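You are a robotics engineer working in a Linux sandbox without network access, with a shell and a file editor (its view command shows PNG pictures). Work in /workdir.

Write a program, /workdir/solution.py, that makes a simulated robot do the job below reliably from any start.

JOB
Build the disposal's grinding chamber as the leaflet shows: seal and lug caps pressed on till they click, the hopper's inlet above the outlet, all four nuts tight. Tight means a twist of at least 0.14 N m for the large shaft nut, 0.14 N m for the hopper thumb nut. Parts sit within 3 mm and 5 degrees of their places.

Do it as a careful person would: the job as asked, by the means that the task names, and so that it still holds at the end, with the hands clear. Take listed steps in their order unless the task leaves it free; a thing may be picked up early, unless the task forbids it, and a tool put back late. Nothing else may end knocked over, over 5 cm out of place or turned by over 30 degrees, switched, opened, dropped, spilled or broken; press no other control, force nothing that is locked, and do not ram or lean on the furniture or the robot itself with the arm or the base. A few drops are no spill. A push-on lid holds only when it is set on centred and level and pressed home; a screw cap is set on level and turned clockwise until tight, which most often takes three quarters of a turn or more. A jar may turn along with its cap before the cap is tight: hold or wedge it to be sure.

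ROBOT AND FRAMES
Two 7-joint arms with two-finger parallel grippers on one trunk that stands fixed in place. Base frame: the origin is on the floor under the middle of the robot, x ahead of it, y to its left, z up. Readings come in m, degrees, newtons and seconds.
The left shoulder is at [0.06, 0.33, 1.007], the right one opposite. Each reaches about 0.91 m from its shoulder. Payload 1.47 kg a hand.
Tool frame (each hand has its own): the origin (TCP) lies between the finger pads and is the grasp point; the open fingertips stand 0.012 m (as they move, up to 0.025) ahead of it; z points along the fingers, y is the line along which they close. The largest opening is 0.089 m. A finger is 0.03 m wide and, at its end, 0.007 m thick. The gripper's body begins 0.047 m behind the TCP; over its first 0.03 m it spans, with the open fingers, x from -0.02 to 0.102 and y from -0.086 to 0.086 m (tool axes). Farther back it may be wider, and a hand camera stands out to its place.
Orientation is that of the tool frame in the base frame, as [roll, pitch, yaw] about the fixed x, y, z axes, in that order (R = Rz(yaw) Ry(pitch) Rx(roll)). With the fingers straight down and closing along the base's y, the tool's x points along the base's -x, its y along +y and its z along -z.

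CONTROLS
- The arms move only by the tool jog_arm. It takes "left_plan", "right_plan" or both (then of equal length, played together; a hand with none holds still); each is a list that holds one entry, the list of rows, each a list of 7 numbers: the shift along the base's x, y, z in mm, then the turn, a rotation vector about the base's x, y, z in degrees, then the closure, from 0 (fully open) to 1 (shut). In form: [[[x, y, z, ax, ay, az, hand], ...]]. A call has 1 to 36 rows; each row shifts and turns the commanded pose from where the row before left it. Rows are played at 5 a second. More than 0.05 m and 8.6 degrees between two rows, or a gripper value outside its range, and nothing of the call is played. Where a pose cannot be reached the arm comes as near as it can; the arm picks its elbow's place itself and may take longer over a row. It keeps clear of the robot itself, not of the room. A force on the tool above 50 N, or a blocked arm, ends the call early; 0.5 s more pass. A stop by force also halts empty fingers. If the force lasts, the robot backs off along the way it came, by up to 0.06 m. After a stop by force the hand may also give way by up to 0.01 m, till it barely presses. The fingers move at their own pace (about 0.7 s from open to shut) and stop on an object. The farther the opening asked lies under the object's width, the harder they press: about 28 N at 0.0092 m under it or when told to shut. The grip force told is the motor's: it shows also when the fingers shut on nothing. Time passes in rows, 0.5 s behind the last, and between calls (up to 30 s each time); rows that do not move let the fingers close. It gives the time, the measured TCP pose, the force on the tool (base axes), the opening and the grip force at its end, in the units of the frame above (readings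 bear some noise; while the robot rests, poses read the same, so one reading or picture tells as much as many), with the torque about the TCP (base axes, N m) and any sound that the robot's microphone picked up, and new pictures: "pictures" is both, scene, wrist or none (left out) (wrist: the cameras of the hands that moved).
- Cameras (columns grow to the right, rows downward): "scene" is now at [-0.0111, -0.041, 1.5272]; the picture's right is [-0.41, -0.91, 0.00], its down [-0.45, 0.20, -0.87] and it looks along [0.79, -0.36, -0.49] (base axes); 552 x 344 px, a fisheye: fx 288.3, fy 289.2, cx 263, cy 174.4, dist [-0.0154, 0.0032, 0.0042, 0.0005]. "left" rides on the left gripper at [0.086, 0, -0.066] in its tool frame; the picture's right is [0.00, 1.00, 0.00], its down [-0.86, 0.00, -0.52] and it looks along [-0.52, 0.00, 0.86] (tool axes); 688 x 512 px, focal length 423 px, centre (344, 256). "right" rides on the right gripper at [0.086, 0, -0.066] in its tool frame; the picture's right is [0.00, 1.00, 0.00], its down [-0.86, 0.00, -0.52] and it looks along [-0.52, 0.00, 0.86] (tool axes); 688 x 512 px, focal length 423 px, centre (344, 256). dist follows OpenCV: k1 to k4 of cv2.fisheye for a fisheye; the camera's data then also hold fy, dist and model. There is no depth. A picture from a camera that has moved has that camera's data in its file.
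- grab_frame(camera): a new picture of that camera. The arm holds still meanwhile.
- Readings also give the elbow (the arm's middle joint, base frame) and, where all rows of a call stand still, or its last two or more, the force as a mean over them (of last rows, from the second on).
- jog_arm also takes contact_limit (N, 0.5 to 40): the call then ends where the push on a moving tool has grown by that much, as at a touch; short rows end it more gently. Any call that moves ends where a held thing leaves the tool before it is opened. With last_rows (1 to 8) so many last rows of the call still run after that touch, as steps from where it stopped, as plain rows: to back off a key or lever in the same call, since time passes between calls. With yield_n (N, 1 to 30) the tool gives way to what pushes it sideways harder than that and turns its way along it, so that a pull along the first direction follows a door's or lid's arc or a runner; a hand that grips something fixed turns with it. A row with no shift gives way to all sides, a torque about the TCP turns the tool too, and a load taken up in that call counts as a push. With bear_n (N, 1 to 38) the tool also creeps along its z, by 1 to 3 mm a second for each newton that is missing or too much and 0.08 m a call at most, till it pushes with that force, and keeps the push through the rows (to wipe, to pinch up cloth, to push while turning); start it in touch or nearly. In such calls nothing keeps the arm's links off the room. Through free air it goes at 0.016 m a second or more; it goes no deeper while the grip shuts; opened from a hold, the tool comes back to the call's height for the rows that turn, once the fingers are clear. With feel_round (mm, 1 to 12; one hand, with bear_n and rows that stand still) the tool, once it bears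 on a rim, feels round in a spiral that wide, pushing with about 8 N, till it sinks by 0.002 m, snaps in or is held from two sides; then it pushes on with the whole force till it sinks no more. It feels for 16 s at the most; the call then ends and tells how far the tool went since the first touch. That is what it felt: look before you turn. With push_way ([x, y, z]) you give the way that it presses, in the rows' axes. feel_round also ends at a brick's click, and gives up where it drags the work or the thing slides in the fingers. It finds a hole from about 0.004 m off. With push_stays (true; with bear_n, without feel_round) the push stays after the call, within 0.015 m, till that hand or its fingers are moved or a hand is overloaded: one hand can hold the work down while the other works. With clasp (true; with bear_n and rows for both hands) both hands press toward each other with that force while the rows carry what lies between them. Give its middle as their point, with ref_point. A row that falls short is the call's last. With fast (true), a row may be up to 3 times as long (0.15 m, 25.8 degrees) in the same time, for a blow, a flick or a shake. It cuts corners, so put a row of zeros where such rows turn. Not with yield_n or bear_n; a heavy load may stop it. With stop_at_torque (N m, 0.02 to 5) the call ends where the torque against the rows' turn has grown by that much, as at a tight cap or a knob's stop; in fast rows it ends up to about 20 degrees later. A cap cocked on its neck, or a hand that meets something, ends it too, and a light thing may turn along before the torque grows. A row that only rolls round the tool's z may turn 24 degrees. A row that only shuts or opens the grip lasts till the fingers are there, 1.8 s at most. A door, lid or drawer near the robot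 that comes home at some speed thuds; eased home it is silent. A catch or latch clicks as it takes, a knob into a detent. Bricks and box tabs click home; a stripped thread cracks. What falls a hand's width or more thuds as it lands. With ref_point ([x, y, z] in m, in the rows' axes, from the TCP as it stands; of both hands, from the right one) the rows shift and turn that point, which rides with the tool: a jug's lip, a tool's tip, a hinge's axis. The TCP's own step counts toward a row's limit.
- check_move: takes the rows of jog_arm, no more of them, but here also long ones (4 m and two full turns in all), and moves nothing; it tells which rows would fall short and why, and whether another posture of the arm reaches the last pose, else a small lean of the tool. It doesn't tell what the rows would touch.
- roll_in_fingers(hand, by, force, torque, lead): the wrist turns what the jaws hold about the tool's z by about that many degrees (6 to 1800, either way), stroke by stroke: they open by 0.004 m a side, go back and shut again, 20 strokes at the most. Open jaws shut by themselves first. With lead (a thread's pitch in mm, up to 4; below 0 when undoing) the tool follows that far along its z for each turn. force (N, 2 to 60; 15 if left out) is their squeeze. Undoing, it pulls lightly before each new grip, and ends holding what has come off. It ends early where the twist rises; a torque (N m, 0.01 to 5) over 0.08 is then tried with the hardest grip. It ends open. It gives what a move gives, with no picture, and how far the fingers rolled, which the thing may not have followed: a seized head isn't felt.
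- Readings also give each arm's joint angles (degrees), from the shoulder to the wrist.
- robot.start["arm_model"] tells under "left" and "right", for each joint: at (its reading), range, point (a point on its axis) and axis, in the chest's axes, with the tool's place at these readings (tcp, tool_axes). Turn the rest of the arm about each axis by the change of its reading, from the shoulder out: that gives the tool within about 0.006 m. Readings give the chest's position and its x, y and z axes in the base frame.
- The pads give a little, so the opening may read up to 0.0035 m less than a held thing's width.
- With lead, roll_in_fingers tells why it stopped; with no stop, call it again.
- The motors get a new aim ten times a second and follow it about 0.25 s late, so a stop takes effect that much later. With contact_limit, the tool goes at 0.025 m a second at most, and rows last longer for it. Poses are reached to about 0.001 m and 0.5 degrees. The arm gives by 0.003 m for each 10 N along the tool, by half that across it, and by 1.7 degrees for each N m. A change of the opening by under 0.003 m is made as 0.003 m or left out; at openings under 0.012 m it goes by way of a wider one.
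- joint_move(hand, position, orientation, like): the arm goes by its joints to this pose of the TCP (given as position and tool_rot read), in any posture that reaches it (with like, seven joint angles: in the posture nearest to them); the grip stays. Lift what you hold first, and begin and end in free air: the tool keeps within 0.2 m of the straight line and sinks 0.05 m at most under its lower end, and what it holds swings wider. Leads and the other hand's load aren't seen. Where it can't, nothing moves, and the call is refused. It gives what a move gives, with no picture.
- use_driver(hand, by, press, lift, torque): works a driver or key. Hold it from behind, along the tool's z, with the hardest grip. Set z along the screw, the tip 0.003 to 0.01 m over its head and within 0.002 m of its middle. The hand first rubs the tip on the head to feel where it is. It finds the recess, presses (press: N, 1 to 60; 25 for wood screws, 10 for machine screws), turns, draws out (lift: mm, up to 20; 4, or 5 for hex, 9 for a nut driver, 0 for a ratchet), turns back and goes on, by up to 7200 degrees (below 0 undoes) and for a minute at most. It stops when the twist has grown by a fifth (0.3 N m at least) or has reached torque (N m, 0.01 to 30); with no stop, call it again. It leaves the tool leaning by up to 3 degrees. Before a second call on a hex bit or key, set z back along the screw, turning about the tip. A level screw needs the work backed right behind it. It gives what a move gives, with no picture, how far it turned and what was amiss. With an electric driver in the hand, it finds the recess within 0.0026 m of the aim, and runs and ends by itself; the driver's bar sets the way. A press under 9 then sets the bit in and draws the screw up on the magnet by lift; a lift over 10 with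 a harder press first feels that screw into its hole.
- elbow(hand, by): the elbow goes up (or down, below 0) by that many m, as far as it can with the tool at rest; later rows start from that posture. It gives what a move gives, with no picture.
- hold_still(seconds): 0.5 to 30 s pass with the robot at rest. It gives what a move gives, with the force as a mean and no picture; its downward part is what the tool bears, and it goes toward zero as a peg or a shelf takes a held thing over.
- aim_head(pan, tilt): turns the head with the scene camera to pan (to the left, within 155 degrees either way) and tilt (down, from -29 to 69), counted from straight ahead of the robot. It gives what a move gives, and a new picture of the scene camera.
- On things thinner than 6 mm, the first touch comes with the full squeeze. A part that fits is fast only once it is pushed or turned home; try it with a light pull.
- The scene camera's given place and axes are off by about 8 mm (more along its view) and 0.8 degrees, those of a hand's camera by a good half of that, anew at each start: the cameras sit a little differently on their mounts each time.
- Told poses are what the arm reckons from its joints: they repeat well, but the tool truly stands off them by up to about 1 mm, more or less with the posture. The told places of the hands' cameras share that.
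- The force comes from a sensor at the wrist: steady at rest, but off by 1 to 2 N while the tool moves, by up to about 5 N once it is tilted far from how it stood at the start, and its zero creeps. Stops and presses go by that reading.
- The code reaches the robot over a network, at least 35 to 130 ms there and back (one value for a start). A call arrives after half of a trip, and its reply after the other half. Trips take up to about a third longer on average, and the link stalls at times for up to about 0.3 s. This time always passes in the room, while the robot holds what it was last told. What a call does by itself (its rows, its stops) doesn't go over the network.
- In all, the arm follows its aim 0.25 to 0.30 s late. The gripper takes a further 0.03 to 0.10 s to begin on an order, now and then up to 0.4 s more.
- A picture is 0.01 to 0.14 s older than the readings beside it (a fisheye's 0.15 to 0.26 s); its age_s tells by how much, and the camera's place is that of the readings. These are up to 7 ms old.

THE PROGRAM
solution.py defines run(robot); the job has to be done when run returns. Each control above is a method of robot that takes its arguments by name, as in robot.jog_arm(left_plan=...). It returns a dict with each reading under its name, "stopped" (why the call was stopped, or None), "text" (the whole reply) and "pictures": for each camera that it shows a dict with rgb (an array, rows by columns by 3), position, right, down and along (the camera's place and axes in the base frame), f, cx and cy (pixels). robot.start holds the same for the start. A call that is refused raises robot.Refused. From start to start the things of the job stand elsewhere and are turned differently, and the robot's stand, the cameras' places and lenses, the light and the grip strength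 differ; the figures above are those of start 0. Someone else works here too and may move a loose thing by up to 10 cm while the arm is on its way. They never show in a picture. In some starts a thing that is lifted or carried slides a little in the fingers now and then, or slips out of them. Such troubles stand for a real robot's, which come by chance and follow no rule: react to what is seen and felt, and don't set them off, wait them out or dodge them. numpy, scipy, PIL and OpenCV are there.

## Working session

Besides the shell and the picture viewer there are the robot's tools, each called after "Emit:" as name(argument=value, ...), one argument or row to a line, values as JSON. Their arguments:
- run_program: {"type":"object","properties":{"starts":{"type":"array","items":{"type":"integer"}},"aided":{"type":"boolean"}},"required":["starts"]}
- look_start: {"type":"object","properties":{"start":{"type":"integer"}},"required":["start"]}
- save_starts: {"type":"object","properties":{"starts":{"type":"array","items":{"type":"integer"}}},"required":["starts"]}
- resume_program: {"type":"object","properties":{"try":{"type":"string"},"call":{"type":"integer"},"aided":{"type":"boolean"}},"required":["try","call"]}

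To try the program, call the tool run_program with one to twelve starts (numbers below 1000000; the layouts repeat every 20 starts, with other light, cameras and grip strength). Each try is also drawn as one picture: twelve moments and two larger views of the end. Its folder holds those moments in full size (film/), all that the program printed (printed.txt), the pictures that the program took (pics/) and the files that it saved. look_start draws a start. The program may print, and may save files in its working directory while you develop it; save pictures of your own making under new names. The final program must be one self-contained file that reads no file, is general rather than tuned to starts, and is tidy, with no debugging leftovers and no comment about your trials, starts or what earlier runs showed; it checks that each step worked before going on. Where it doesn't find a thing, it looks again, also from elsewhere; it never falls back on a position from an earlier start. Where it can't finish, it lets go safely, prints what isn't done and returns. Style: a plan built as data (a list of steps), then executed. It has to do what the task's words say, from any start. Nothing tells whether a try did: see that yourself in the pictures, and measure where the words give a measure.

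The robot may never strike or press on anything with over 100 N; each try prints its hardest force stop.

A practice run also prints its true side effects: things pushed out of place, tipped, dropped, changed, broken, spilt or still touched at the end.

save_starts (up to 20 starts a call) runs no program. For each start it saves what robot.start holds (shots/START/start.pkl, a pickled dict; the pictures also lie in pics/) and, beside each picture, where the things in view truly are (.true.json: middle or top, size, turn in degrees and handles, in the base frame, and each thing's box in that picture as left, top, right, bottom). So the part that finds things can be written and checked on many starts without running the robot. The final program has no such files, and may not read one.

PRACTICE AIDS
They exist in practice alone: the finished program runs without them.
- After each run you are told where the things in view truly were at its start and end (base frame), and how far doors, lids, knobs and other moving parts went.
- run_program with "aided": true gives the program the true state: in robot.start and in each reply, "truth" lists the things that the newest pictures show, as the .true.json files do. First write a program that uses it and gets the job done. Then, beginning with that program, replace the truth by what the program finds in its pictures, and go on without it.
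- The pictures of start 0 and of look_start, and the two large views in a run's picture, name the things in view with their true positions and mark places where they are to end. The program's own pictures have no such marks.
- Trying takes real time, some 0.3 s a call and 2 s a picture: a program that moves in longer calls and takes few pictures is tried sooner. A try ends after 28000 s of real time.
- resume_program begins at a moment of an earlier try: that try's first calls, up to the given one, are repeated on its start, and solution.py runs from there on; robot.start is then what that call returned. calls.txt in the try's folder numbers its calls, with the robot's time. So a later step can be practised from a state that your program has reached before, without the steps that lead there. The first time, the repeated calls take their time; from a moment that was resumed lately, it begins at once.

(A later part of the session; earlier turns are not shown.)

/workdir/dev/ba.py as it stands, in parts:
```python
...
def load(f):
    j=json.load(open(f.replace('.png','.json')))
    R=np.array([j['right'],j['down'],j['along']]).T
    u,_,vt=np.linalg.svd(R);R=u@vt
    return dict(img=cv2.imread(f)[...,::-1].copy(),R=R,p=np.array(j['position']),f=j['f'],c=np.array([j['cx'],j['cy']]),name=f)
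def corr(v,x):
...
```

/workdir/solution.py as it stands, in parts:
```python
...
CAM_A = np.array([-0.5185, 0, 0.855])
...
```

View /tmp/a.png

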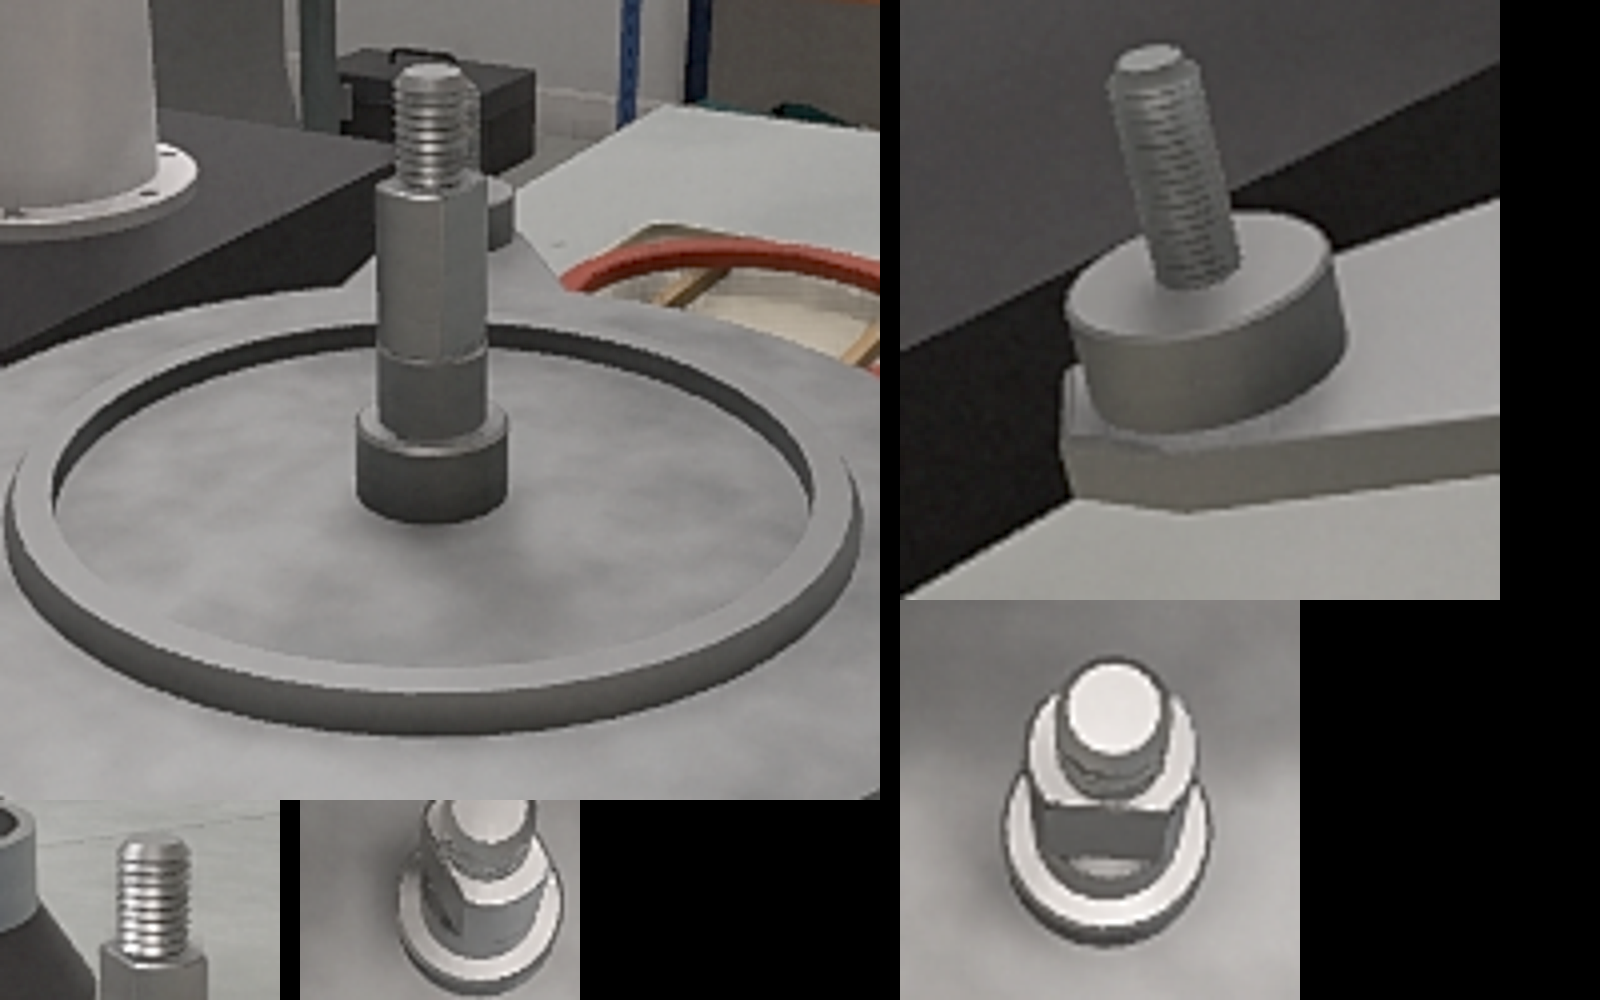

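```bash
cd /workdir; cat > dev/eng.py <<'EOF'
import numpy as np, cv2, json, glob
from scipy.spatial.transform import Rotation as Rot
MM=1e-3
def rot(v): return Rot.from_rotvec(v).as_matrix()
def Rz(a): return rot([0,0,np.radians(a)])
def frame(R=np.eye(3),p=(0,0,0)):
    T=np.eye(4);T[:3,:3]=R;T[:3,3]=p;return T
def apply(T,P): return P@T[:3,:3].T+T[:3,3]
inv=np.linalg.inv
class Round:
    def __init__(s,r,z0,z1,hole=0,at=(0,0),draw='tbsh',n=None):
        s.r,s.z0,s.z1,s.hole=r*MM,z0*MM,z1*MM,hole*MM; s.at=np.array(at)*MM; s.draw=draw; s.n=n or (32 if r<12.2 else 48 if r<25 else 120)
    def edges(s,eye):
        a=(np.arange(s.n)+.5)*2*np.pi/s.n; u=np.c_[np.cos(a),np.sin(a),0*a]; t=np.c_[-u[:,1],u[:,0],0*a]; out=[]
        for k,r,z in (('t',s.r,s.z1),('b',s.r,s.z0),('h',s.hole,s.z1),('l',s.hole,s.z0)):
            if k in s.draw and r>0: out.append((u*r+[*s.at,z],t))
        if 's' in s.draw:
            d=eye[:2]-s.at; a0=np.arctan2(d[1],d[0]); da=np.arccos(min(1,s.r/np.hypot(*d))); z=s.z0+(s.z1-s.z0)*(np.arange(6)+.5)/6
            for a in (a0-da,a0+da): out.append((np.c_[0*z+s.at[0]+s.r*np.cos(a),0*z+s.at[1]+s.r*np.sin(a),z],np.tile([0,0,1.],(6,1))))
        return out
    def hides(s,P,D,e=1.5e-4):
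        ta,tb=(s.z0+e-P[:,2])/D[:,2],(s.z1-e-P[:,2])/D[:,2]
        t0,t1=np.clip(np.minimum(ta,tb),0,1),np.clip(np.maximum(ta,tb),0,1)
        q,d=P[:,:2]-s.at,D[:,:2]; tm=np.clip(-(q*d).sum(1)/((d*d).sum(1)+1e-15),t0,t1)
        rho=lambda t:np.linalg.norm(q+d*t[:,None],axis=1)
        return (t1>t0)&(rho(tm)<s.r-e)&(np.maximum(rho(t0),rho(t1))>s.hole+e)
class Slab:
    def __init__(s,pts,z0,z1,turn=0,draw='tb',n=8):
        s.v=np.array(pts)*MM@Rz(turn)[:2,:2].T; s.z0,s.z1,s.draw,s.n=z0*MM,z1*MM,draw,n
    def edges(s,eye):
        out=[]; f=((np.arange(s.n)+.5)/s.n)[:,None]
        for k,z in (('t',s.z1),('b',s.z0)):
            if k in s.draw:
                for a,b in zip(s.v[:-1],s.v[1:]):
                    out.append((np.c_[a+(b-a)*f,0*f+z],np.tile([*(b-a)/np.linalg.norm(b-a),0],(s.n,1))))
        return out
    def hides(s,P,D,e=1.5e-4):
        d=np.roll(s.v,-1,0)-s.v; n=np.c_[d[:,1],-d[:,0],0*d[:,0]]/np.linalg.norm(d,axis=1)[:,None]
        N=np.r_[n,[[0,0,1],[0,0,-1]]]; c=np.r_[(n[:,:2]*s.v).sum(1),s.z1,-s.z0]-e
        den=D@N.T; t=(c-P@N.T)/np.where(abs(den)<1e-12,1e-12,den)
        return np.where(den<0,t,0).max(1).clip(0)<np.where(den>=0,t,1).min(1).clip(None,1)
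class View:
    def __init__(s,f):
        j=json.load(open(f.replace('.png','.json'))); R=np.array([j['right'],j['down'],j['along']]).T;u,_,vt=np.linalg.svd(R)
        s.told=frame(u@vt,j['position']); s.rgb=cv2.imread(f)[...,::-1].copy(); s.f=j['f']; s.c=np.array([j['cx'],j['cy']])-0.5
        s.img=cv2.GaussianBlur(np.log(s.rgb.astype(np.float32)+25),(0,0),0.7); s.name=f
        s.mask=np.zeros(s.rgb.shape[:2],np.uint8)
        for poly in ([(0,512),(100,335),(155,335),(185,425),(125,512)],[(688,512),(580,335),(510,335),(480,425),(540,512)]): cv2.fillPoly(s.mask,[np.array(poly)],1)
    def pose(s,cal): return s.told@frame(rot(cal[3:6]),cal[:3])
    def project(s,P,cal):
        Q=apply(inv(s.pose(cal)),P); n=Q[:,:2]/Q[:,2:]
        if len(cal)>6: n=n*(1+cal[6]+cal[7]*(n**2).sum(1,keepdims=True))
        return n*s.f+s.c
def samples(model,T,v,cal):
    eye=apply(inv(T),v.pose(cal)[:3,3]); E=[e for m in model for e in m.edges(eye)]
    return np.concatenate([e[0] for e in E]),np.concatenate([e[1] for e in E]),eye
def match(model,T,v,cal,sig):
    P,Tn,eye=samples(model,T,v,cal); ok=np.ones(len(P),bool)
    for m in model: ok&=~m.hides(P,eye-P)
    uv=v.project(apply(T,P),cal); t=v.project(apply(T,P+Tn*1e-4),cal)-uv; t/=np.linalg.norm(t,axis=1)[:,None]+1e-12; n=np.c_[-t[:,1],t[:,0]]
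    ok&=(uv>4).all(1)&(uv<[683,507]).all(1); ok[ok]&=v.mask[uv[ok,1].astype(int),uv[ok,0].astype(int)]==0
    idx=np.flatnonzero(ok); uv,n,t=uv[idx],n[idx],t[idx]
    if not len(idx): return idx,uv,n,np.zeros(0),np.zeros(0)
    d=np.arange(-np.ceil(2.5*sig)-1.5,np.ceil(2.5*sig)+1.6,0.5); prof=0
    for o in (-1,0,1):
        g=(uv[:,None]+n[:,None]*d[None,:,None]+t[:,None]*o).astype(np.float32); prof=prof+cv2.remap(v.img,g[...,0],g[...,1],cv2.INTER_CUBIC,borderMode=cv2.BORDER_REPLICATE)/3
    g=np.linalg.norm(prof[:,2:]-prof[:,:-2],axis=2)/np.sqrt(3); d=d[1:-1]
    pk=(g[:,1:-1]>=g[:,:-2])&(g[:,1:-1]>g[:,2:]); st=g[:,1:-1]**2/(g[:,1:-1]**2+0.03**2)*g[:,1:-1]**0.3
    k=(pk*st*np.exp(-0.5*(d[1:-1]/(sig*1.3))**2)).argmax(1); i=np.arange(len(k)); a,b,c=g[i,k],g[i,k+1],g[i,k+2]
    off=d[k+1]+np.clip(0.25*(a-c)/(a-2*b+c-1e-9),-.5,.5); w=pk[i,k]*b**2/(b**2+0.03**2)
    return idx,uv+n*off[:,None],n,w,off
def solve(build,x,views,free,sigs=(6,4,3,2,1.5,1,1,0.8,0.8),verbose=False):
    """x: dict; build(x)->list of (model,T,view,cal)"""
    x=dict(x)
    for sig in sigs:
        S=build(x); Ms=[match(*s,sig) for s in S]
        def res(x):
            return np.concatenate([((s[2].project(apply(s[1],samples(*s)[0][m[0]]),s[3])-m[1])*m[2]).sum(1) for s,m in zip(build(x),Ms)])
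        r=res(x); J=np.array([(res({**x,k:x[k]+0.01})-r)/0.01 for k in free]).T; w0=np.concatenate([m[3] for m in Ms]); dx=np.zeros(len(free))
        for it in range(5):
            w=w0/(1+((r+J@dx)/(0.6*sig))**2); dx=-np.linalg.solve((J.T*w)@J+1e-2*np.eye(len(free)),(J.T*w)@r)
        for k,d in zip(free,dx): x[k]+=d
    e=r+J@dx
    return x,np.median(abs(e[w0>.5])),np.mean((abs(e)<1)*w0)
def draw(model,T,v,cal,s=3,box=None,im=None):
    if im is None: im=cv2.resize(((v.rgb/255.)**0.7*255).astype(np.uint8),None,fx=s,fy=s,interpolation=cv2.INTER_CUBIC)
    idx,q,n,w,off=match(model,T,v,cal,1); uv=q-n*off[:,None]
    for p,o,ww in zip(uv,off,w): cv2.circle(im,tuple(np.round(((p+.5)*s-.5)*16).astype(int)),20,(0,255,0) if abs(o)<.7 and ww>.4 else (255,0,0),-1,cv2.LINE_AA,4)
    return im,uv
def sheet(items,out,cols=3,size=600):
    from PIL import Image
    M=Image.new('RGB',(size*cols,size*((len(items)+cols-1)//cols)))
    for k,it in enumerate(items):
        im,uv=draw(*it,s=4); c=(uv.max(0)+uv.min(0))/2*4; h=(uv.max(0)-uv.min(0)).max()*2+25
        M.paste(Image.fromarray(im).crop((c[0]-h,c[1]-h,c[0]+h,c[1]+h)).resize((size,size),Image.LANCZOS),((k%cols)*size,(k//cols)*size))
    M.save(out)
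def calof(x): return np.r_[np.array([x['c0'],x['c1'],x['c2']])*MM,np.radians([x['c3'],x['c4'],x['c5']]),x.get('cf',0)*.01,x.get('ck',0)*.01]
EOF
cat > dev/m1.py <<'EOF'
from eng import *
import pickle
V=[View(f) for f in sorted(glob.glob('/tmp/s4/*.png'))[:14]]
def motor(x):
    m=[Round(x['rf'],-x['hf'],0,draw='tb'),Round(x['rr'],0,x['hr'],x['rri'],draw='tbhl'),Round(x['rc'],0,x['hc']),Round(x['rs'],x['hc'],x['hs'],draw='s'),Round(x['rt'],x['hs'],x['ht']-1,draw='s'),Round(x['rt']-1,x['ht']-1,x['ht'],draw='t')]
    for a in (90,210,330):
        at=(x['R']*np.cos(np.radians(a)),x['R']*np.sin(np.radians(a)))
        m+=[Round(x['rb'],0,x['hb'],at=at),Round(x['rst'],x['hb'],x['hst']-.8,at=at,draw='s'),Round(x['rst']-.8,x['hst']-.8,x['hst'],at=at,draw='t'),
            Slab([(60,-x['e0']),(x['e1'],-x['e2']),(x['e3'],-x['e4']),(x['e3'],x['e4']),(x['e1'],x['e2']),(60,x['e0'])],-x['hf'],0,a)]
    return m
def build(x):
    m=motor(x);T=frame(Rz(x['yaw']),np.array([x['x'],x['y'],x['z']])*MM);c=calof(x)
    return [(m,T,v,c) for v in V]
x=dict(x=447,y=-23,z=860,yaw=-93,c0=3,c1=2.5,c2=5,c3=-.1,c4=-.1,c5=.1,cf=0,ck=0,rf=70,hf=6,rr=49.5,rri=45,hr=5,rc=9,hc=9,rs=6.4,hs=39,rt=4,ht=51,R=96,rb=10,hb=8,rst=3,hst=27,e0=18,e1=101,e2=9,e3=108,e4=4)
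if __name__=='__main__':
    base=['x','y','z','yaw','c0','c1','c2','c3','c4','c5']
    x,e,q=solve(build,x,V,base+['rf','rr','rri','R'],sigs=(8,8,6,6,4,4,3,3));print(e,q,{k:round(float(v),2) for k,v in x.items()})
    x,e,q=solve(build,x,V,[k for k in x if k not in('cf','ck')],sigs=(4,3,3,2,2,1.5,1.5,1,1,1));print(e,q,{k:round(float(v),2) for k,v in x.items()})
    pickle.dump(x,open('/tmp/x.pkl','wb'))
    S=build(x);sheet([S[i] for i in (3,7,10,4,0,13)],'/tmp/a.png',3,660)
EOF
cd dev; time python3 m1.py
```

```text
1.0811801654495377 0.4484140546776023 {'x': 444.8, 'y': -23.27, 'z': 860.38, 'yaw': -93.49, 'c0': 2.65, 'c1': 2.35, 'c2': -1.31, 'c3': -0.02, 'c4': -0.03, 'c5': 0.03, 'cf': 0.0, 'ck': 0.0, 'rf': 71.32, 'hf': 6.0, 'rr': 49.41, 'rri': 49.41, 'hr': 5.0, 'rc': 9.0, 'hc': 9.0, 'rs': 6.4, 'hs': 39.0, 'rt': 4.0, 'ht': 51.0, 'R': 95.61, 'rb': 10.0, 'hb': 8.0, 'rst': 3.0, 'hst': 27.0, 'e0': 18.0, 'e1': 101.0, 'e2': 9.0, 'e3': 108.0, 'e4': 4.0}
0.45275979380873727 0.7684855776375977 {'x': 444.84, 'y': -23.22, 'z': 860.33, 'yaw': -93.36, 'c0': 2.46, 'c1': -0.41, 'c2': 7.95, 'c3': -0.43, 'c4': 0.01, 'c5': -0.1, 'cf': 0.0, 'ck': 0.0, 'rf': 68.7, 'hf': 5.63, 'rr': 48.58, 'rri': 48.58, 'hr': 0.75, 'rc': 8.89, 'hc': 8.85, 'rs': 6.15, 'hs': 39.0, 'rt': 3.99, 'ht': 49.66, 'R': 91.6, 'rb': 8.88, 'hb': 7.89, 'rst': 2.79, 'hst': 25.86, 'e0': 19.28, 'e1': 96.21, 'e2': 9.77, 'e3': 102.13, 'e4': 5.07}
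real	0m27.259s
user	0m28.168s
sys	0m0.264s
```

View /tmp/a.png

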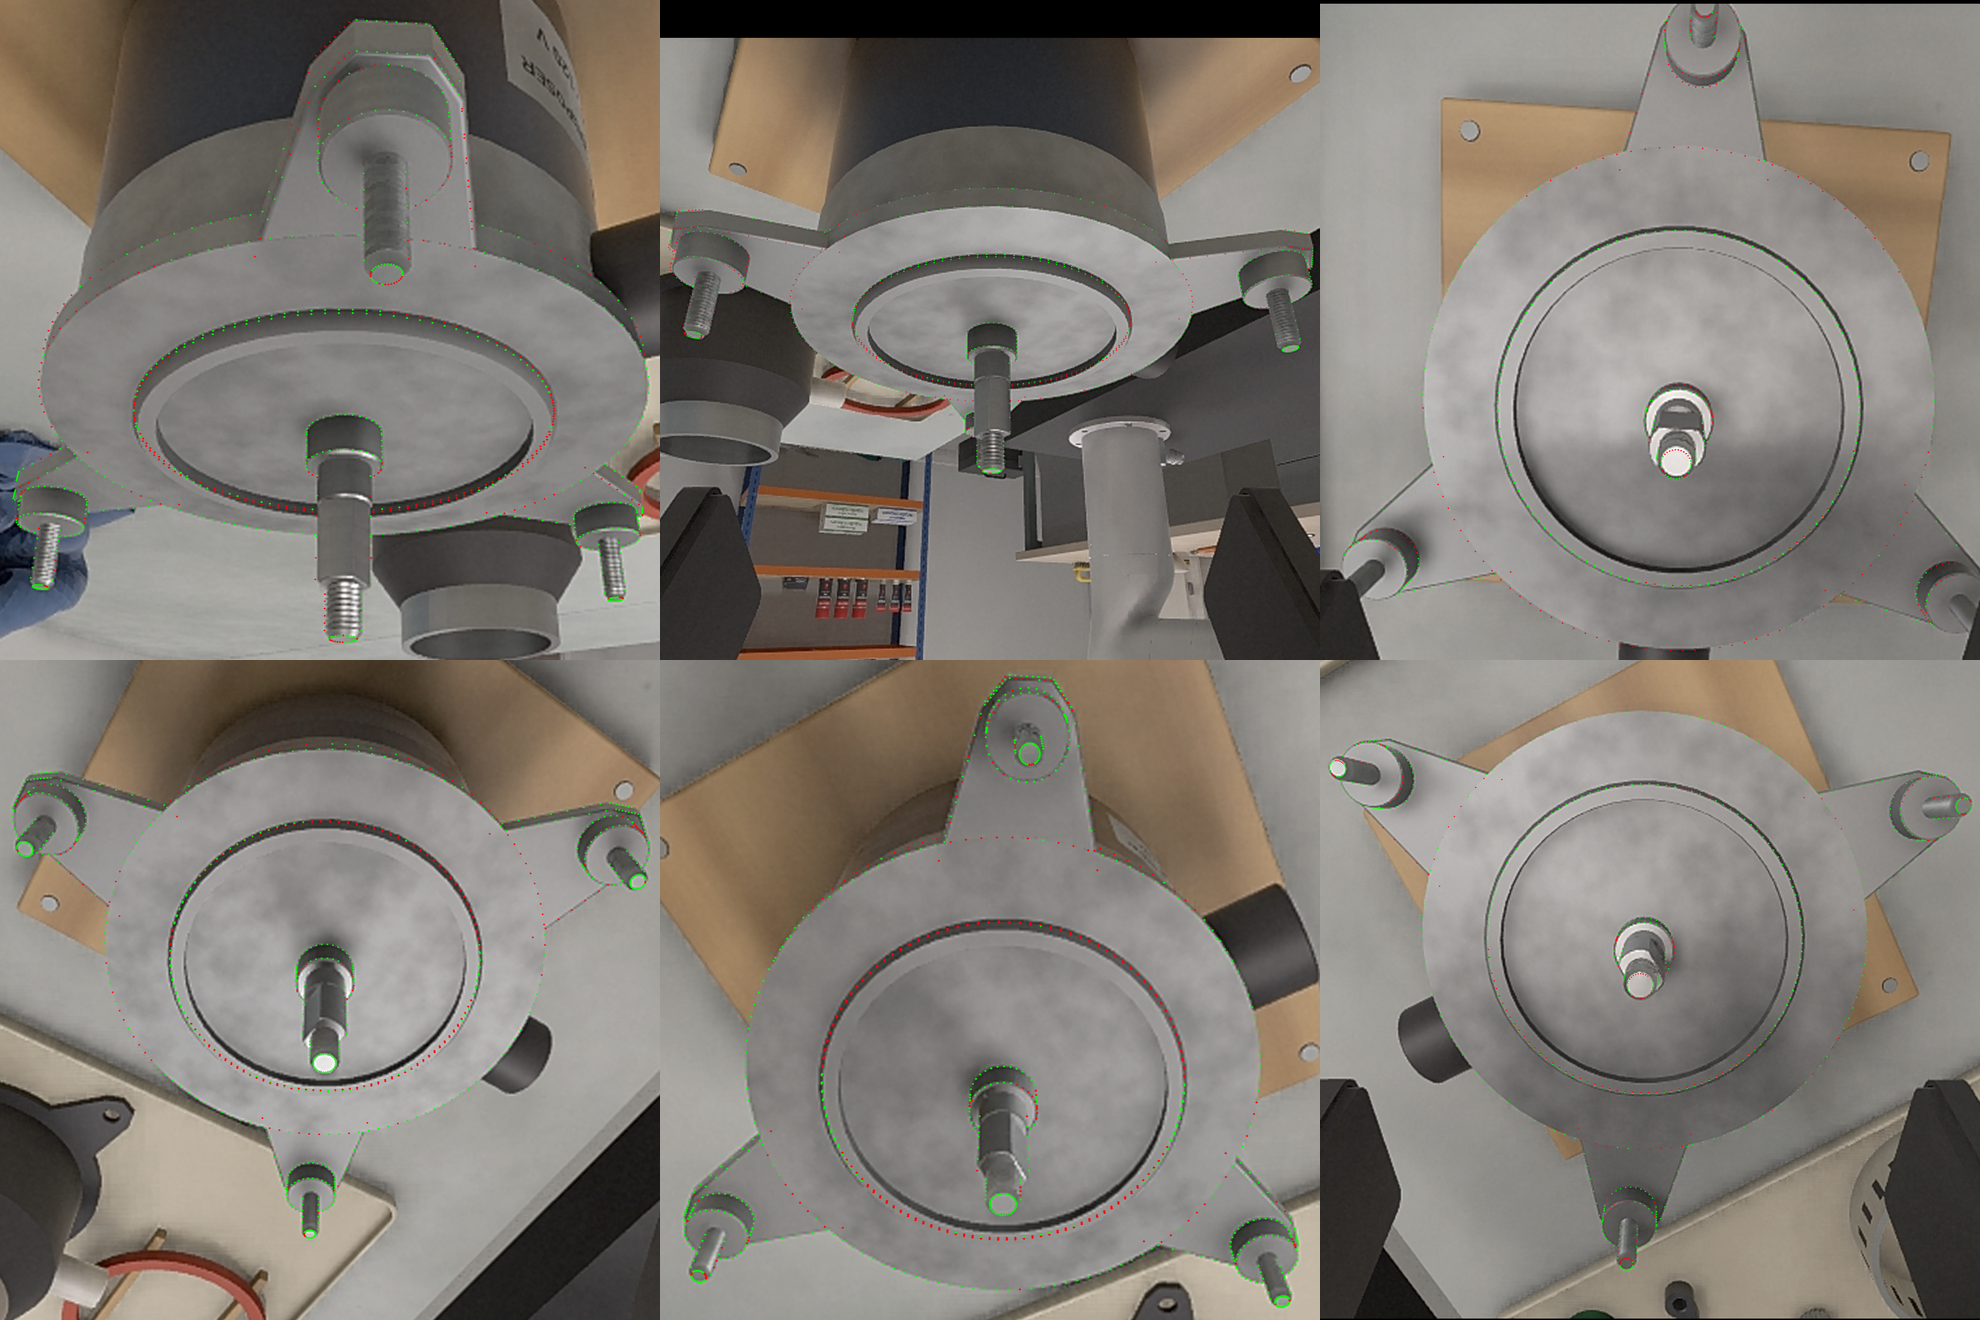

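```bash
cd /workdir/dev; cat > m2.py <<'EOF'
from m1 import *
x=pickle.load(open('/tmp/x.pkl','rb'));x.update(rr=48.7,rri=44.7,hr=4)
pr=lambda x:{k:round(float(v),2) for k,v in x.items()}
x,e,q=solve(build,x,V,[k for k in x if k not in('cf','ck')],sigs=(2,1.5,1.5,1,1));print(e,q,pr(x))
x1,e,q=solve(build,x,V,[k for k in x if k not in('ck',)],sigs=(2,1.5,1.5,1,1));print(e,q,pr(x1))
x2,e,q=solve(build,x1,V,[k for k in x],sigs=(2,1.5,1.5,1,1));print(e,q,pr(x2))
pickle.dump(x2,open('/tmp/x2.pkl','wb'))
for i in range(14):
    y,e,q=solve(lambda x:[build(x)[i]],x2,V,['x','y','z','yaw'],sigs=(1.5,1,1));print(i,round(e,2),round(q,2),[round(y[k]-x2[k],2) for k in ('x','y','z','yaw')])
EOF
time python3 m2.py
```

```text
0.29648036854402743 0.8344130330673885 {'x': 444.8, 'y': -23.25, 'z': 860.93, 'yaw': -93.34, 'c0': 2.36, 'c1': 0.51, 'c2': 6.23, 'c3': -0.32, 'c4': 0.03, 'c5': -0.11, 'cf': 0.0, 'ck': 0.0, 'rf': 69.01, 'hf': 5.8, 'rr': 49.16, 'rri': 44.05, 'hr': 3.51, 'rc': 8.71, 'hc': 8.69, 'rs': 6.2, 'hs': 39.0, 'rt': 3.96, 'ht': 50.1, 'R': 92.03, 'rb': 8.92, 'hb': 8.02, 'rst': 2.8, 'hst': 26.09, 'e0': 19.05, 'e1': 95.84, 'e2': 10.44, 'e3': 102.78, 'e4': 4.81}
0.29939142208742464 0.8359452054800379 {'x': 444.8, 'y': -23.25, 'z': 860.93, 'yaw': -93.34, 'c0': 2.36, 'c1': 0.51, 'c2': 6.2, 'c3': -0.32, 'c4': 0.03, 'c5': -0.11, 'cf': -0.04, 'ck': 0.0, 'rf': 69.05, 'hf': 5.8, 'rr': 49.17, 'rri': 44.06, 'hr': 3.56, 'rc': 8.7, 'hc': 8.68, 'rs': 6.2, 'hs': 39.0, 'rt': 3.97, 'ht': 50.12, 'R': 92.07, 'rb': 8.91, 'hb': 8.04, 'rst': 2.81, 'hst': 26.1, 'e0': 19.09, 'e1': 95.84, 'e2': 10.47, 'e3': 102.82, 'e4': 4.81}
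0.29882264222727023 0.8360395908608895 {'x': 444.8, 'y': -23.25, 'z': 860.92, 'yaw': -93.34, 'c0': 2.36, 'c1': 0.5, 'c2': 6.1, 'c3': -0.32, 'c4': 0.03, 'c5': -0.12, 'cf': -0.01, 'ck': 0.19, 'rf': 69.05, 'hf': 5.81, 'rr': 49.17, 'rri': 44.06, 'hr': 3.57, 'rc': 8.7, 'hc': 8.68, 'rs': 6.21, 'hs': 39.0, 'rt': 3.97, 'ht': 50.13, 'R': 92.05, 'rb': 8.91, 'hb': 8.06, 'rst': 2.8, 'hst': 26.1, 'e0': 19.1, 'e1': 95.81, 'e2': 10.48, 'e3': 102.8, 'e4': 4.81}
0 0.23 0.79 [np.float64(0.04), np.float64(0.01), np.float64(-0.14), np.float64(-0.01)]
1 0.17 0.89 [np.float64(-0.04), np.float64(-0.14), np.float64(-0.22), np.float64(0.0)]
2 0.19 0.89 [np.float64(0.03), np.float64(0.1), np.float64(-0.25), np.float64(-0.04)]
3 0.3 0.77 [np.float64(-0.19), np.float64(-0.02), np.float64(0.04), np.float64(-0.0)]
4 0.22 0.81 [np.float64(-0.12), np.float64(0.12), np.float64(-0.02), np.float64(-0.0)]
5 0.16 0.91 [np.float64(0.07), np.float64(0.04), np.float64(0.21), np.float64(0.01)]
6 0.21 0.89 [np.float64(0.31), np.float64(0.19), np.float64(-0.03), np.float64(-0.02)]
7 0.28 0.8 [np.float64(-0.09), np.float64(-0.11), np.float64(0.05), np.float64(-0.01)]
8 0.23 0.8 [np.float64(0.1), np.float64(-0.02), np.float64(-0.08), np.float64(0.03)]
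9 0.19 0.89 [np.float64(-0.08), np.float64(0.02), np.float64(0.19), np.float64(0.02)]
10 0.21 0.91 [np.float64(0.14), np.float64(-0.06), np.float64(-0.04), np.float64(0.04)]
11 0.29 0.76 [np.float64(0.01), np.float64(0.01), np.float64(0.14), np.float64(0.05)]
12 0.19 0.87 [np.float64(0.12), np.float64(-0.02), np.float64(-0.05), np.float64(0.02)]
13 0.21 0.89 [np.float64(-0.08), np.float64(-0.03), np.float64(0.08), np.float64(0.02)]
real	0m15.220s
user	0m16.876s
sys	0m0.108s
```

```bash
cd /workdir; cat > dev/kin.py <<'EOF'
import numpy as np
from scipy.spatial.transform import Rotation as Rot
def rot(v): return Rot.from_rotvec(v).as_matrix()
def Rz(a): return rot([0,0,np.radians(a)])
def Ry(a): return rot([0,np.radians(a),0])
def frame(R=np.eye(3),p=(0,0,0)):
    T=np.eye(4);T[:3,:3]=R;T[:3,3]=p;return T
def attitude(az,lean): return Rz(az)@Ry(-lean)@np.diag([1.,-1,-1])
class Kin:
    def __init__(s,start,h):
        m=start['arm_model'][h]; C=frame(np.array(start['chest axes']).T,start['chest position'])
        s.at=np.radians(m['at']); s.lim=np.radians(m['range']); s.w=np.array(m['axis'])@C[:3,:3].T; s.w/=np.linalg.norm(s.w,axis=1)[:,None]
        s.p=np.array(m['point'])@C[:3,:3].T+C[:3,3]; s.T0=C@frame(Rot.from_matrix(np.array(m['tool_axes']).T).as_matrix(),m['tcp'])
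        s.sign=np.sign(s.w[0,2]); s.shoulder=s.p[1]
    def fk(s,q):
        N=len(q);R=np.tile(np.eye(3),(N,1,1));t=np.zeros((N,3));W=[];P=[]
        for i in range(7):
            W.append(R@s.w[i]);P.append(R@s.p[i]+t)
            R=R@rot((q[:,i]-s.at[i])[:,None]*s.w[i]); t=P[-1]-R@s.p[i]
        return R@s.T0[:3,:3],R@s.T0[:3,3]+t,np.stack(W,1),np.stack(P,1)
    def ik(s,T,j3=0.0):
        T=np.asarray(T).reshape(-1,4,4);N=len(T);d=T[:,:3,3]-s.shoulder;az=np.arctan2(d[:,1],d[:,0])
        q=np.tile(np.radians([0,10,j3,100,0,70,0.]),(N,1));q[:,0]=s.sign*az-q[:,2]
        R=s.fk(q)[0];x=np.einsum('nji,nj->ni',R,T[:,:3,0]);W=s.fk(q)[2]
        q[:,6]=np.arctan2(x[:,1],x[:,0])*np.sign((W[:,6]*R[:,:,2]).sum(1))
        use=[0,1,3,4,5,6]
        for it in range(30):
            R,p,W,P=s.fk(q);e=np.c_[T[:,:3,3]-p,0.25*Rot.from_matrix(T[:,:3,:3]@R.transpose(0,2,1)).as_rotvec()]
            J=np.concatenate([np.cross(W,p[:,None]-P),0.25*W],2).transpose(0,2,1)[:,:,use]
            dq=np.linalg.solve(J.transpose(0,2,1)@J+1e-4*np.eye(6),(J.transpose(0,2,1)@e[...,None]))[...,0]
            q[:,use]+=dq*np.minimum(1,0.4/(abs(dq).max(1,keepdims=True)+1e-9))
            q[:,6]=(q[:,6]+np.pi)%(2*np.pi)-np.pi
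            q[:,:6]=np.clip(q[:,:6],s.lim[:6,0],s.lim[:6,1]); q[:,3]=np.maximum(q[:,3],np.radians(26))
        return np.degrees(q),np.linalg.norm(e,axis=1)
EOF
cat > dev/t_kin.py <<'EOF'
from kin import *
import pickle
s=pickle.load(open('../shots/1/start.pkl','rb'))
np.set_printoptions(precision=3,suppress=True,linewidth=150)
K=Kin(s,'right')
for q,p in (([-0.1, 2.6, 34.1, 105.3, -1.4, 72.5, 94.6],[0.4692, -0.0606, 1.0224]),([-31.3, -0.2, 33.6, 156.1, 48.3, -1.1, -46.0],[0.4731, -0.3742, 0.817]),([-159.7, 27.8, 159.8, 170.8, -26.4, 34.2, 71.8],[0.3269, -0.3226, 0.8155])):
    print(K.fk(np.radians([q]))[1]-p)
for h in ('right','left'):
  K=Kin(s,h)
  for p,az,l in (([.289,-.225,.77],25,0),([.447,-.023,.9],40,0),([.447,-.023,.9],-40,0),([.79,-.46,.775],-10,20),([.83,-.1,.9],16,28),([.52,.25,.86],0,0),([.52,.25,.86],90,20)):
    print(h,p,az,l,*K.ik(frame(attitude(az,l),p)))
EOF
cd dev; python3 t_kin.py; cd ..; cat dev/kin.py > solution.py; cat >> solution.py <<'EOF'
import time
CAM_P = np.array([0.086, 0, -0.066]); CAM_A = np.array([-0.5185, 0, 0.855])
def run(robot):
    K={h:Kin(robot.start,h) for h in ('left','right')}
    S={'o':robot.start}
    def show(o,h,tag=''):
        S['o']=o
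        print(tag,o['clock'],o[h+'_position'],o[h+'_tool_rot'],o[h+'_force'],o[h+'_opening'],o[h+'_finger_force'],o[h+'_joint angles'],o['stopped'])
    def jm(h,p,R):
        q,e=K[h].ik(frame(R,p))
        try: o=robot.joint_move(hand=h,position=[float(v) for v in p],orientation=[float(v) for v in Rot.from_matrix(R).as_euler('xyz',degrees=True)],like=[float(v) for v in q[0]])
        except robot.Refused as ex: print('REFUSED',ex,q,e); return False
        print('want',np.round(p,4),Rot.from_matrix(R).as_euler('xyz',degrees=True).round(1),q.round(1)); show(o,h); return True
    def jog(h,rows,**kw):
        o=robot.jog_arm(**{h+'_plan':[[[float(v) for v in r] for r in rows]]},**kw); S['o']=o; return o
    def look(h,tg,d,az,lean):
        R=attitude(az,lean)
        if jm(h,np.array(tg)-R@CAM_A*d-R@CAM_P,R):
            show(robot.hold_still(seconds=0.5),h); robot.grab_frame(camera=h)
    jm('left',[.4,.3,1.05],attitude(-90,0))
    jm('right',[.45,-.3,1.0],attitude(0,0))
    rng=np.random.default_rng(0); cmd=np.array([450,-300,1000.])
    for amp in (0.4,0.4,0.4,0.4,1,1,1,1,2,2,2,2,4,4,4,4,10,10,10):
        d=rng.normal(size=3);d*=amp/np.linalg.norm(d);cmd+=d
        o=jog('right',[[*d,0,0,0,0]]);e1=np.array(o['right_position'])*1000-cmd
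        o=jog('right',[[0,0,0,0,0,0,0]]);print(amp,e1.round(1),(np.array(o['right_position'])*1000-cmd).round(1),o['right_tool_rot'])
    for k in range(4):
        o=jog('right',[[0,0,-2,0,0,0,0]]*5);cmd[2]-=10;print('down',(np.array(o['right_position'])*1000-cmd).round(1),o['right_tool_rot'])
    for tg in ([0.506, -0.374, 0.754],[0.503, -0.252, 0.762],[0.375,-0.31,0.75],[0.32,-0.255,0.75],[0.32,-0.365,0.75]):
        look('right',tg,0.16,0,0); look('right',tg,0.16,70,-15); look('right',tg,0.16,-70,5)
    jm('right',[.33,-.2,0.95],attitude(0,0))
    jog('right',[[0,0,0,0,0,0,1]]*4)
    show(jog('right',[[0,0,-35,0,0,0,1]]*3,),'right')
    show(jog('right',[[10,10,0,0,0,0,1]]*1,),'right')
    jm('right',[.40,-.3,1.0],attitude(0,0))
    for tg,d in (([0.525, 0.247, 0.796],0.27),([0.375, 0.305, 0.756],0.2)):
        for az,lean in ((0,0),(-70,0),(-130,10),(70,-10),(-70,-25)): look('left',tg,d,az,lean)
    for az,lean in ((0,0),(-70,0),(-130,10),(-70,-25)): look('left',[.447,-.023,.875],0.25,az,lean)
    jm('left',[.42,.14,1.0],attitude(0,0))
    jog('left',[[0,0,0,0,0,0,1]]*4)
    show(jog('left',[[0,-5,-37,0,0,0,1]]*6,),'left')
    for lim in (10,20,35):
        o=jog('left',[[0,-5,0,0,0,0,1]]*14,contact_limit=lim,pictures='wrist'); show(o,'left')
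        print([t for t in o['truth'] if 'motor' in t['name']])
        show(jog('left',[[0,5,0,0,0,0,1]]*2),'left')
EOF
```

```text
[[-0. -0. -0.]]
[[0. 0. 0.]]
[[0. 0. 0.]]
right [0.289, -0.225, 0.77] 25 0 [[ 24.574 -15.321   0.    172.828   0.005  22.494  -0.409]] [0.]
right [0.447, -0.023, 0.9] 40 0 [[ 38.385   8.783   0.    117.792  -0.001  53.426  -1.592]] [0.]
right [0.447, -0.023, 0.9] -40 0 [[ 38.388   8.789   0.    117.783  -0.001  53.428  78.411]] [0.]
right [0.79, -0.46, 0.775] -10 20 [[-10.141  54.686   0.     73.837   0.077  31.478  -0.18 ]] [0.]
right [0.83, -0.1, 0.9] 16 28 [[16.662 56.03   0.    54.083 -0.482 41.89   0.96 ]] [0.]
right [0.52, 0.25, 0.86] 0 0 [[51.553 73.533  0.    26.    -0.002 91.868 51.577]] [0.229]
right [0.52, 0.25, 0.86] 90 20 [[ 48.295  50.794   0.     64.471  17.067  50.798 -50.905]] [0.]
left [0.289, -0.225, 0.77] 25 0 [[67.58  39.149  0.    95.261 -0.003 45.59  92.56 ]] [0.]
left [0.447, -0.023, 0.9] 40 0 [[ 42.379  14.137   0.    110.611  -0.     55.251  82.356]] [0.]
left [0.447, -0.023, 0.9] -40 0 [[ 42.377  14.15    0.    110.594  -0.     55.256   2.354]] [0.]
left [0.79, -0.46, 0.775] -10 20 [[  49.193   59.538    0.      83.717 -173.056   51.43  -148.412]] [0.488]
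left [0.83, -0.1, 0.9] 16 28 [[ 35.244  91.872   0.     26.    -21.42   95.94   44.462]] [0.391]
left [0.52, 0.25, 0.86] 0 0 [[  9.889   7.798   0.    126.437  -0.001  45.765   9.868]] [0.]
left [0.52, 0.25, 0.86] 90 20 [[ 17.704  12.012   0.    120.975 -23.259  55.617 122.385]] [0.]
```

```bash
cd /workdir; python3 - <<'EOF'
s=open('solution.py').read()
a=s.index("    jm('right',[.33,-.2,0.95]"); b=s.index("    jm('right',[.40,-.3,1.0]")
s=s[:a]+"""    jm('right',[.405,-.395,0.83],attitude(0,0))
    jog('right',[[0,0,0,0,0,0,1]]*4)
    show(jog('right',[[0,0,-20,0,0,0,1]]*2),'right')
    for lim in (2,2,5,10):
        o=jog('right',[[0,0,-2,0,0,0,1]]*15,contact_limit=lim); show(o,'right'); show(robot.hold_still(seconds=0.5),'right')
        show(jog('right',[[0,0,5,0,0,0,1]]),'right')
    print(o['text'])
    show(jog('right',[[0,0,40,0,0,0,1]]*2),'right')
"""+s[b:]
s=s.replace("jm('left',[.42,.14,1.0],attitude(0,0))","jm('left',[.46,.10,1.0],attitude(90,0))").replace("[[0,-5,-37,0,0,0,1]]*6","[[0,0,-31,0,0,0,1]]*4")
open('solution.py','w').write(s)
EOF
```

```text
(no output)
```

Emit:
run_program(
  starts=[1],
  aided=true,
)

```text
start 1: the program ran to its end; ended at 195 s after 155 calls; force stops 0; side effects: cham motor is still touched; picture: runs/006_start1/film.png
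truly, at the start (base frame, m): compact disposal motor middle [0.447, -0.023, 0.825], turned -93.0 degrees; shaft spacer middle [0.288, -0.281, 0.749], turned -90.0 degrees; flywheel middle [0.506, -0.374, 0.754], turned -90.0 degrees; swivel lug middle [0.347, -0.229, 0.748], turned -90.0 degrees; swivel lug middle [0.346, -0.285, 0.748], turned -90.0 degrees; grind ring middle [0.503, -0.252, 0.762], turned -90.0 degrees; body gasket middle [0.375, 0.305, 0.756], turned -92.0 degrees; hopper middle [0.525, 0.247, 0.796], turned -92.0 degrees; shaft seal middle [0.289, -0.225, 0.748], turned -90.0 degrees; large shaft nut middle [0.288, -0.337, 0.75], turned -90.0 degrees; lug cap middle [0.346, -0.338, 0.749], turned -90.0 degrees; lug cap middle [0.346, -0.394, 0.749], turned -90.0 degrees; hopper thumb nut middle [0.288, -0.393, 0.75], turned -90.0 degrees; hopper thumb nut middle [0.404, -0.282, 0.75], turned -90.0 degrees; hopper thumb nut middle [0.404, -0.338, 0.75], turned -90.0 degrees; flywheel tray middle [0.406, -0.31, 0.745], turned -90.0 degrees
truly, at the end (base frame, m): compact disposal motor middle [0.443, -0.072, 0.825], turned -95.0 degrees; shaft spacer middle [0.288, -0.281, 0.749], turned -90.0 degrees; flywheel middle [0.506, -0.374, 0.754], turned -90.0 degrees; swivel lug middle [0.347, -0.229, 0.748], turned -90.0 degrees; swivel lug middle [0.346, -0.285, 0.748], turned -90.0 degrees; grind ring middle [0.503, -0.252, 0.762], turned -90.0 degrees; body gasket middle [0.375, 0.305, 0.756], turned -92.0 degrees; hopper middle [0.525, 0.247, 0.796], turned -92.0 degrees; shaft seal middle [0.289, -0.225, 0.748], turned -90.0 degrees; large shaft nut middle [0.288, -0.337, 0.75], turned -90.0 degrees; lug cap middle [0.346, -0.338, 0.749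], turned -90.0 degrees; lug cap middle [0.346, -0.394, 0.749], turned -90.0 degrees; hopper thumb nut middle [0.288, -0.393, 0.75], turned -90.0 degrees; hopper thumb nut middle [0.404, -0.282, 0.75], turned -90.0 degrees; hopper thumb nut middle [0.404, -0.338, 0.75], turned -90.0 degrees; flywheel tray middle [0.406, -0.31, 0.745], turned -90.0 degrees
617, -0.0644, 1.0233] [179.9, 0.0, -69.9] [0.0, -0.2, -0.2] 0.0887 0.0 [42.9, 17.0, 1.9, 86.0, -0.5, 77.0, -25.1] None
want [ 0.4359 -0.0363  1.0281] [-180.  -10. -130.] [[ 40.    8.9   0.   96.6  10.4  74.8 -92.8]]
 173.7 [0.4361, -0.036, 1.0282] [179.9, -9.9, -130.2] [0.4, 0.0, -0.2] 0.0887 0.0 [37.2, 9.0, 3.0, 96.4, 9.8, 74.9, -92.6] None
 174.8 [0.4362, -0.0363, 1.0281] [180.0, -10.0, -130.0] [0.1, 0.1, -0.4] 0.0887 0.1 [37.2, 8.9, 3.0, 96.6, 9.9, 74.7, -92.5] None
REFUSED it found no way there; nothing moved [[  49.93674264   60.4075073     0.          117.67324721 -175.
   116.85267098  168.64680265]] [0.71716864]
want [0.46 0.1  1.  ] [180.   0.  90.] [[ 29.9  -2.7   0.  114.5   0.   68.2 119.9]]
 180.0 [0.4597, 0.0998, 1.0] [-179.9, 0.1, 89.9] [0.3, -0.1, -0.3] 0.0887 0.0 [33.5, -2.7, -3.5, 114.5, -0.1, 68.3, 119.8] None
 183.5 [0.4606, 0.0998, 0.8767] [-179.9, 0.1, 89.9] [0.2, 0.2, -0.6] 0.0 22.5 [32.7, 5.3, -2.9, 126.5, 0.5, 48.3, 119.3] None
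 186.3 [0.4604, 0.0597, 0.8753] [-179.8, -0.2, 90.1] [0.0, 1.1, 0.3] 0.0 23.1 [35.0, 9.1, -0.9, 121.8, 0.1, 49.3, 124.1] stopped in row 11 (left hand): the force on the tool changed by as much as was asked; the commanded pose now lies on the row's line, as far along as the tool got
[{'name': 'compact disposal motor', 'centre': [0.447, -0.023, 0.825], 'size': [0.2, 0.203, 0.171], 'yaw': -93.0, 'tilt': 0, 'foot_top_z': [0.74, 0.911]}]
 187.4 [0.4598, 0.0697, 0.8756] [-179.8, -0.2, 90.2] [-0.2, 0.3, -0.2] 0.0 22.7 [34.4, 8.1, -1.3, 123.0, 0.2, 49.1, 123.2] None
 189.2 [0.4608, 0.059, 0.8756] [-179.5, -0.5, 90.3] [0.0, 0.2, 0.1] 0.0 22.9 [34.9, 9.5, -0.8, 121.1, 0.0, 50.0, 124.4] stopped in row 6 (left hand): the force on the tool changed by as much as was asked; the commanded pose now lies on the row's line, as far along as the tool got
[{'name': 'compact disposal motor', 'centre': [0.447, -0.027, 0.825], 'size': [0.2, 0.203, 0.171], 'yaw': -94.0, 'tilt': 0, 'foot_top_z': [0.74, 0.911]}]
 190.3 [0.4597, 0.0692, 0.8758] [179.9, 0.1, 89.9] [0.4, 0.1, -0.3] 0.0 23.0 [34.3, 7.9, -1.1, 123.3, 0.2, 48.7, 122.8] None
 193.7 [0.463, 0.0093, 0.8746] [-179.8, -0.8, 90.5] [1.7, 15.8, 1.2] 0.0 23.0 [38.0, 15.0, 0.8, 113.8, -1.0, 51.9, 129.8] None
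[{'name': 'compact disposal motor', 'centre': [0.443, -0.072, 0.825], 'size': [0.2, 0.203, 0.171], 'yaw': -95.0, 'tilt': 0, 'foot_top_z': [0.74, 0.911]}]
 194.8 [0.4613, 0.0099, 0.8745] [179.9, -0.2, 90.0] [2.5, 2.6, -0.9] 0.0 22.6 [37.7, 14.3, 1.0, 114.9, -0.5, 50.8, 129.0] None
```

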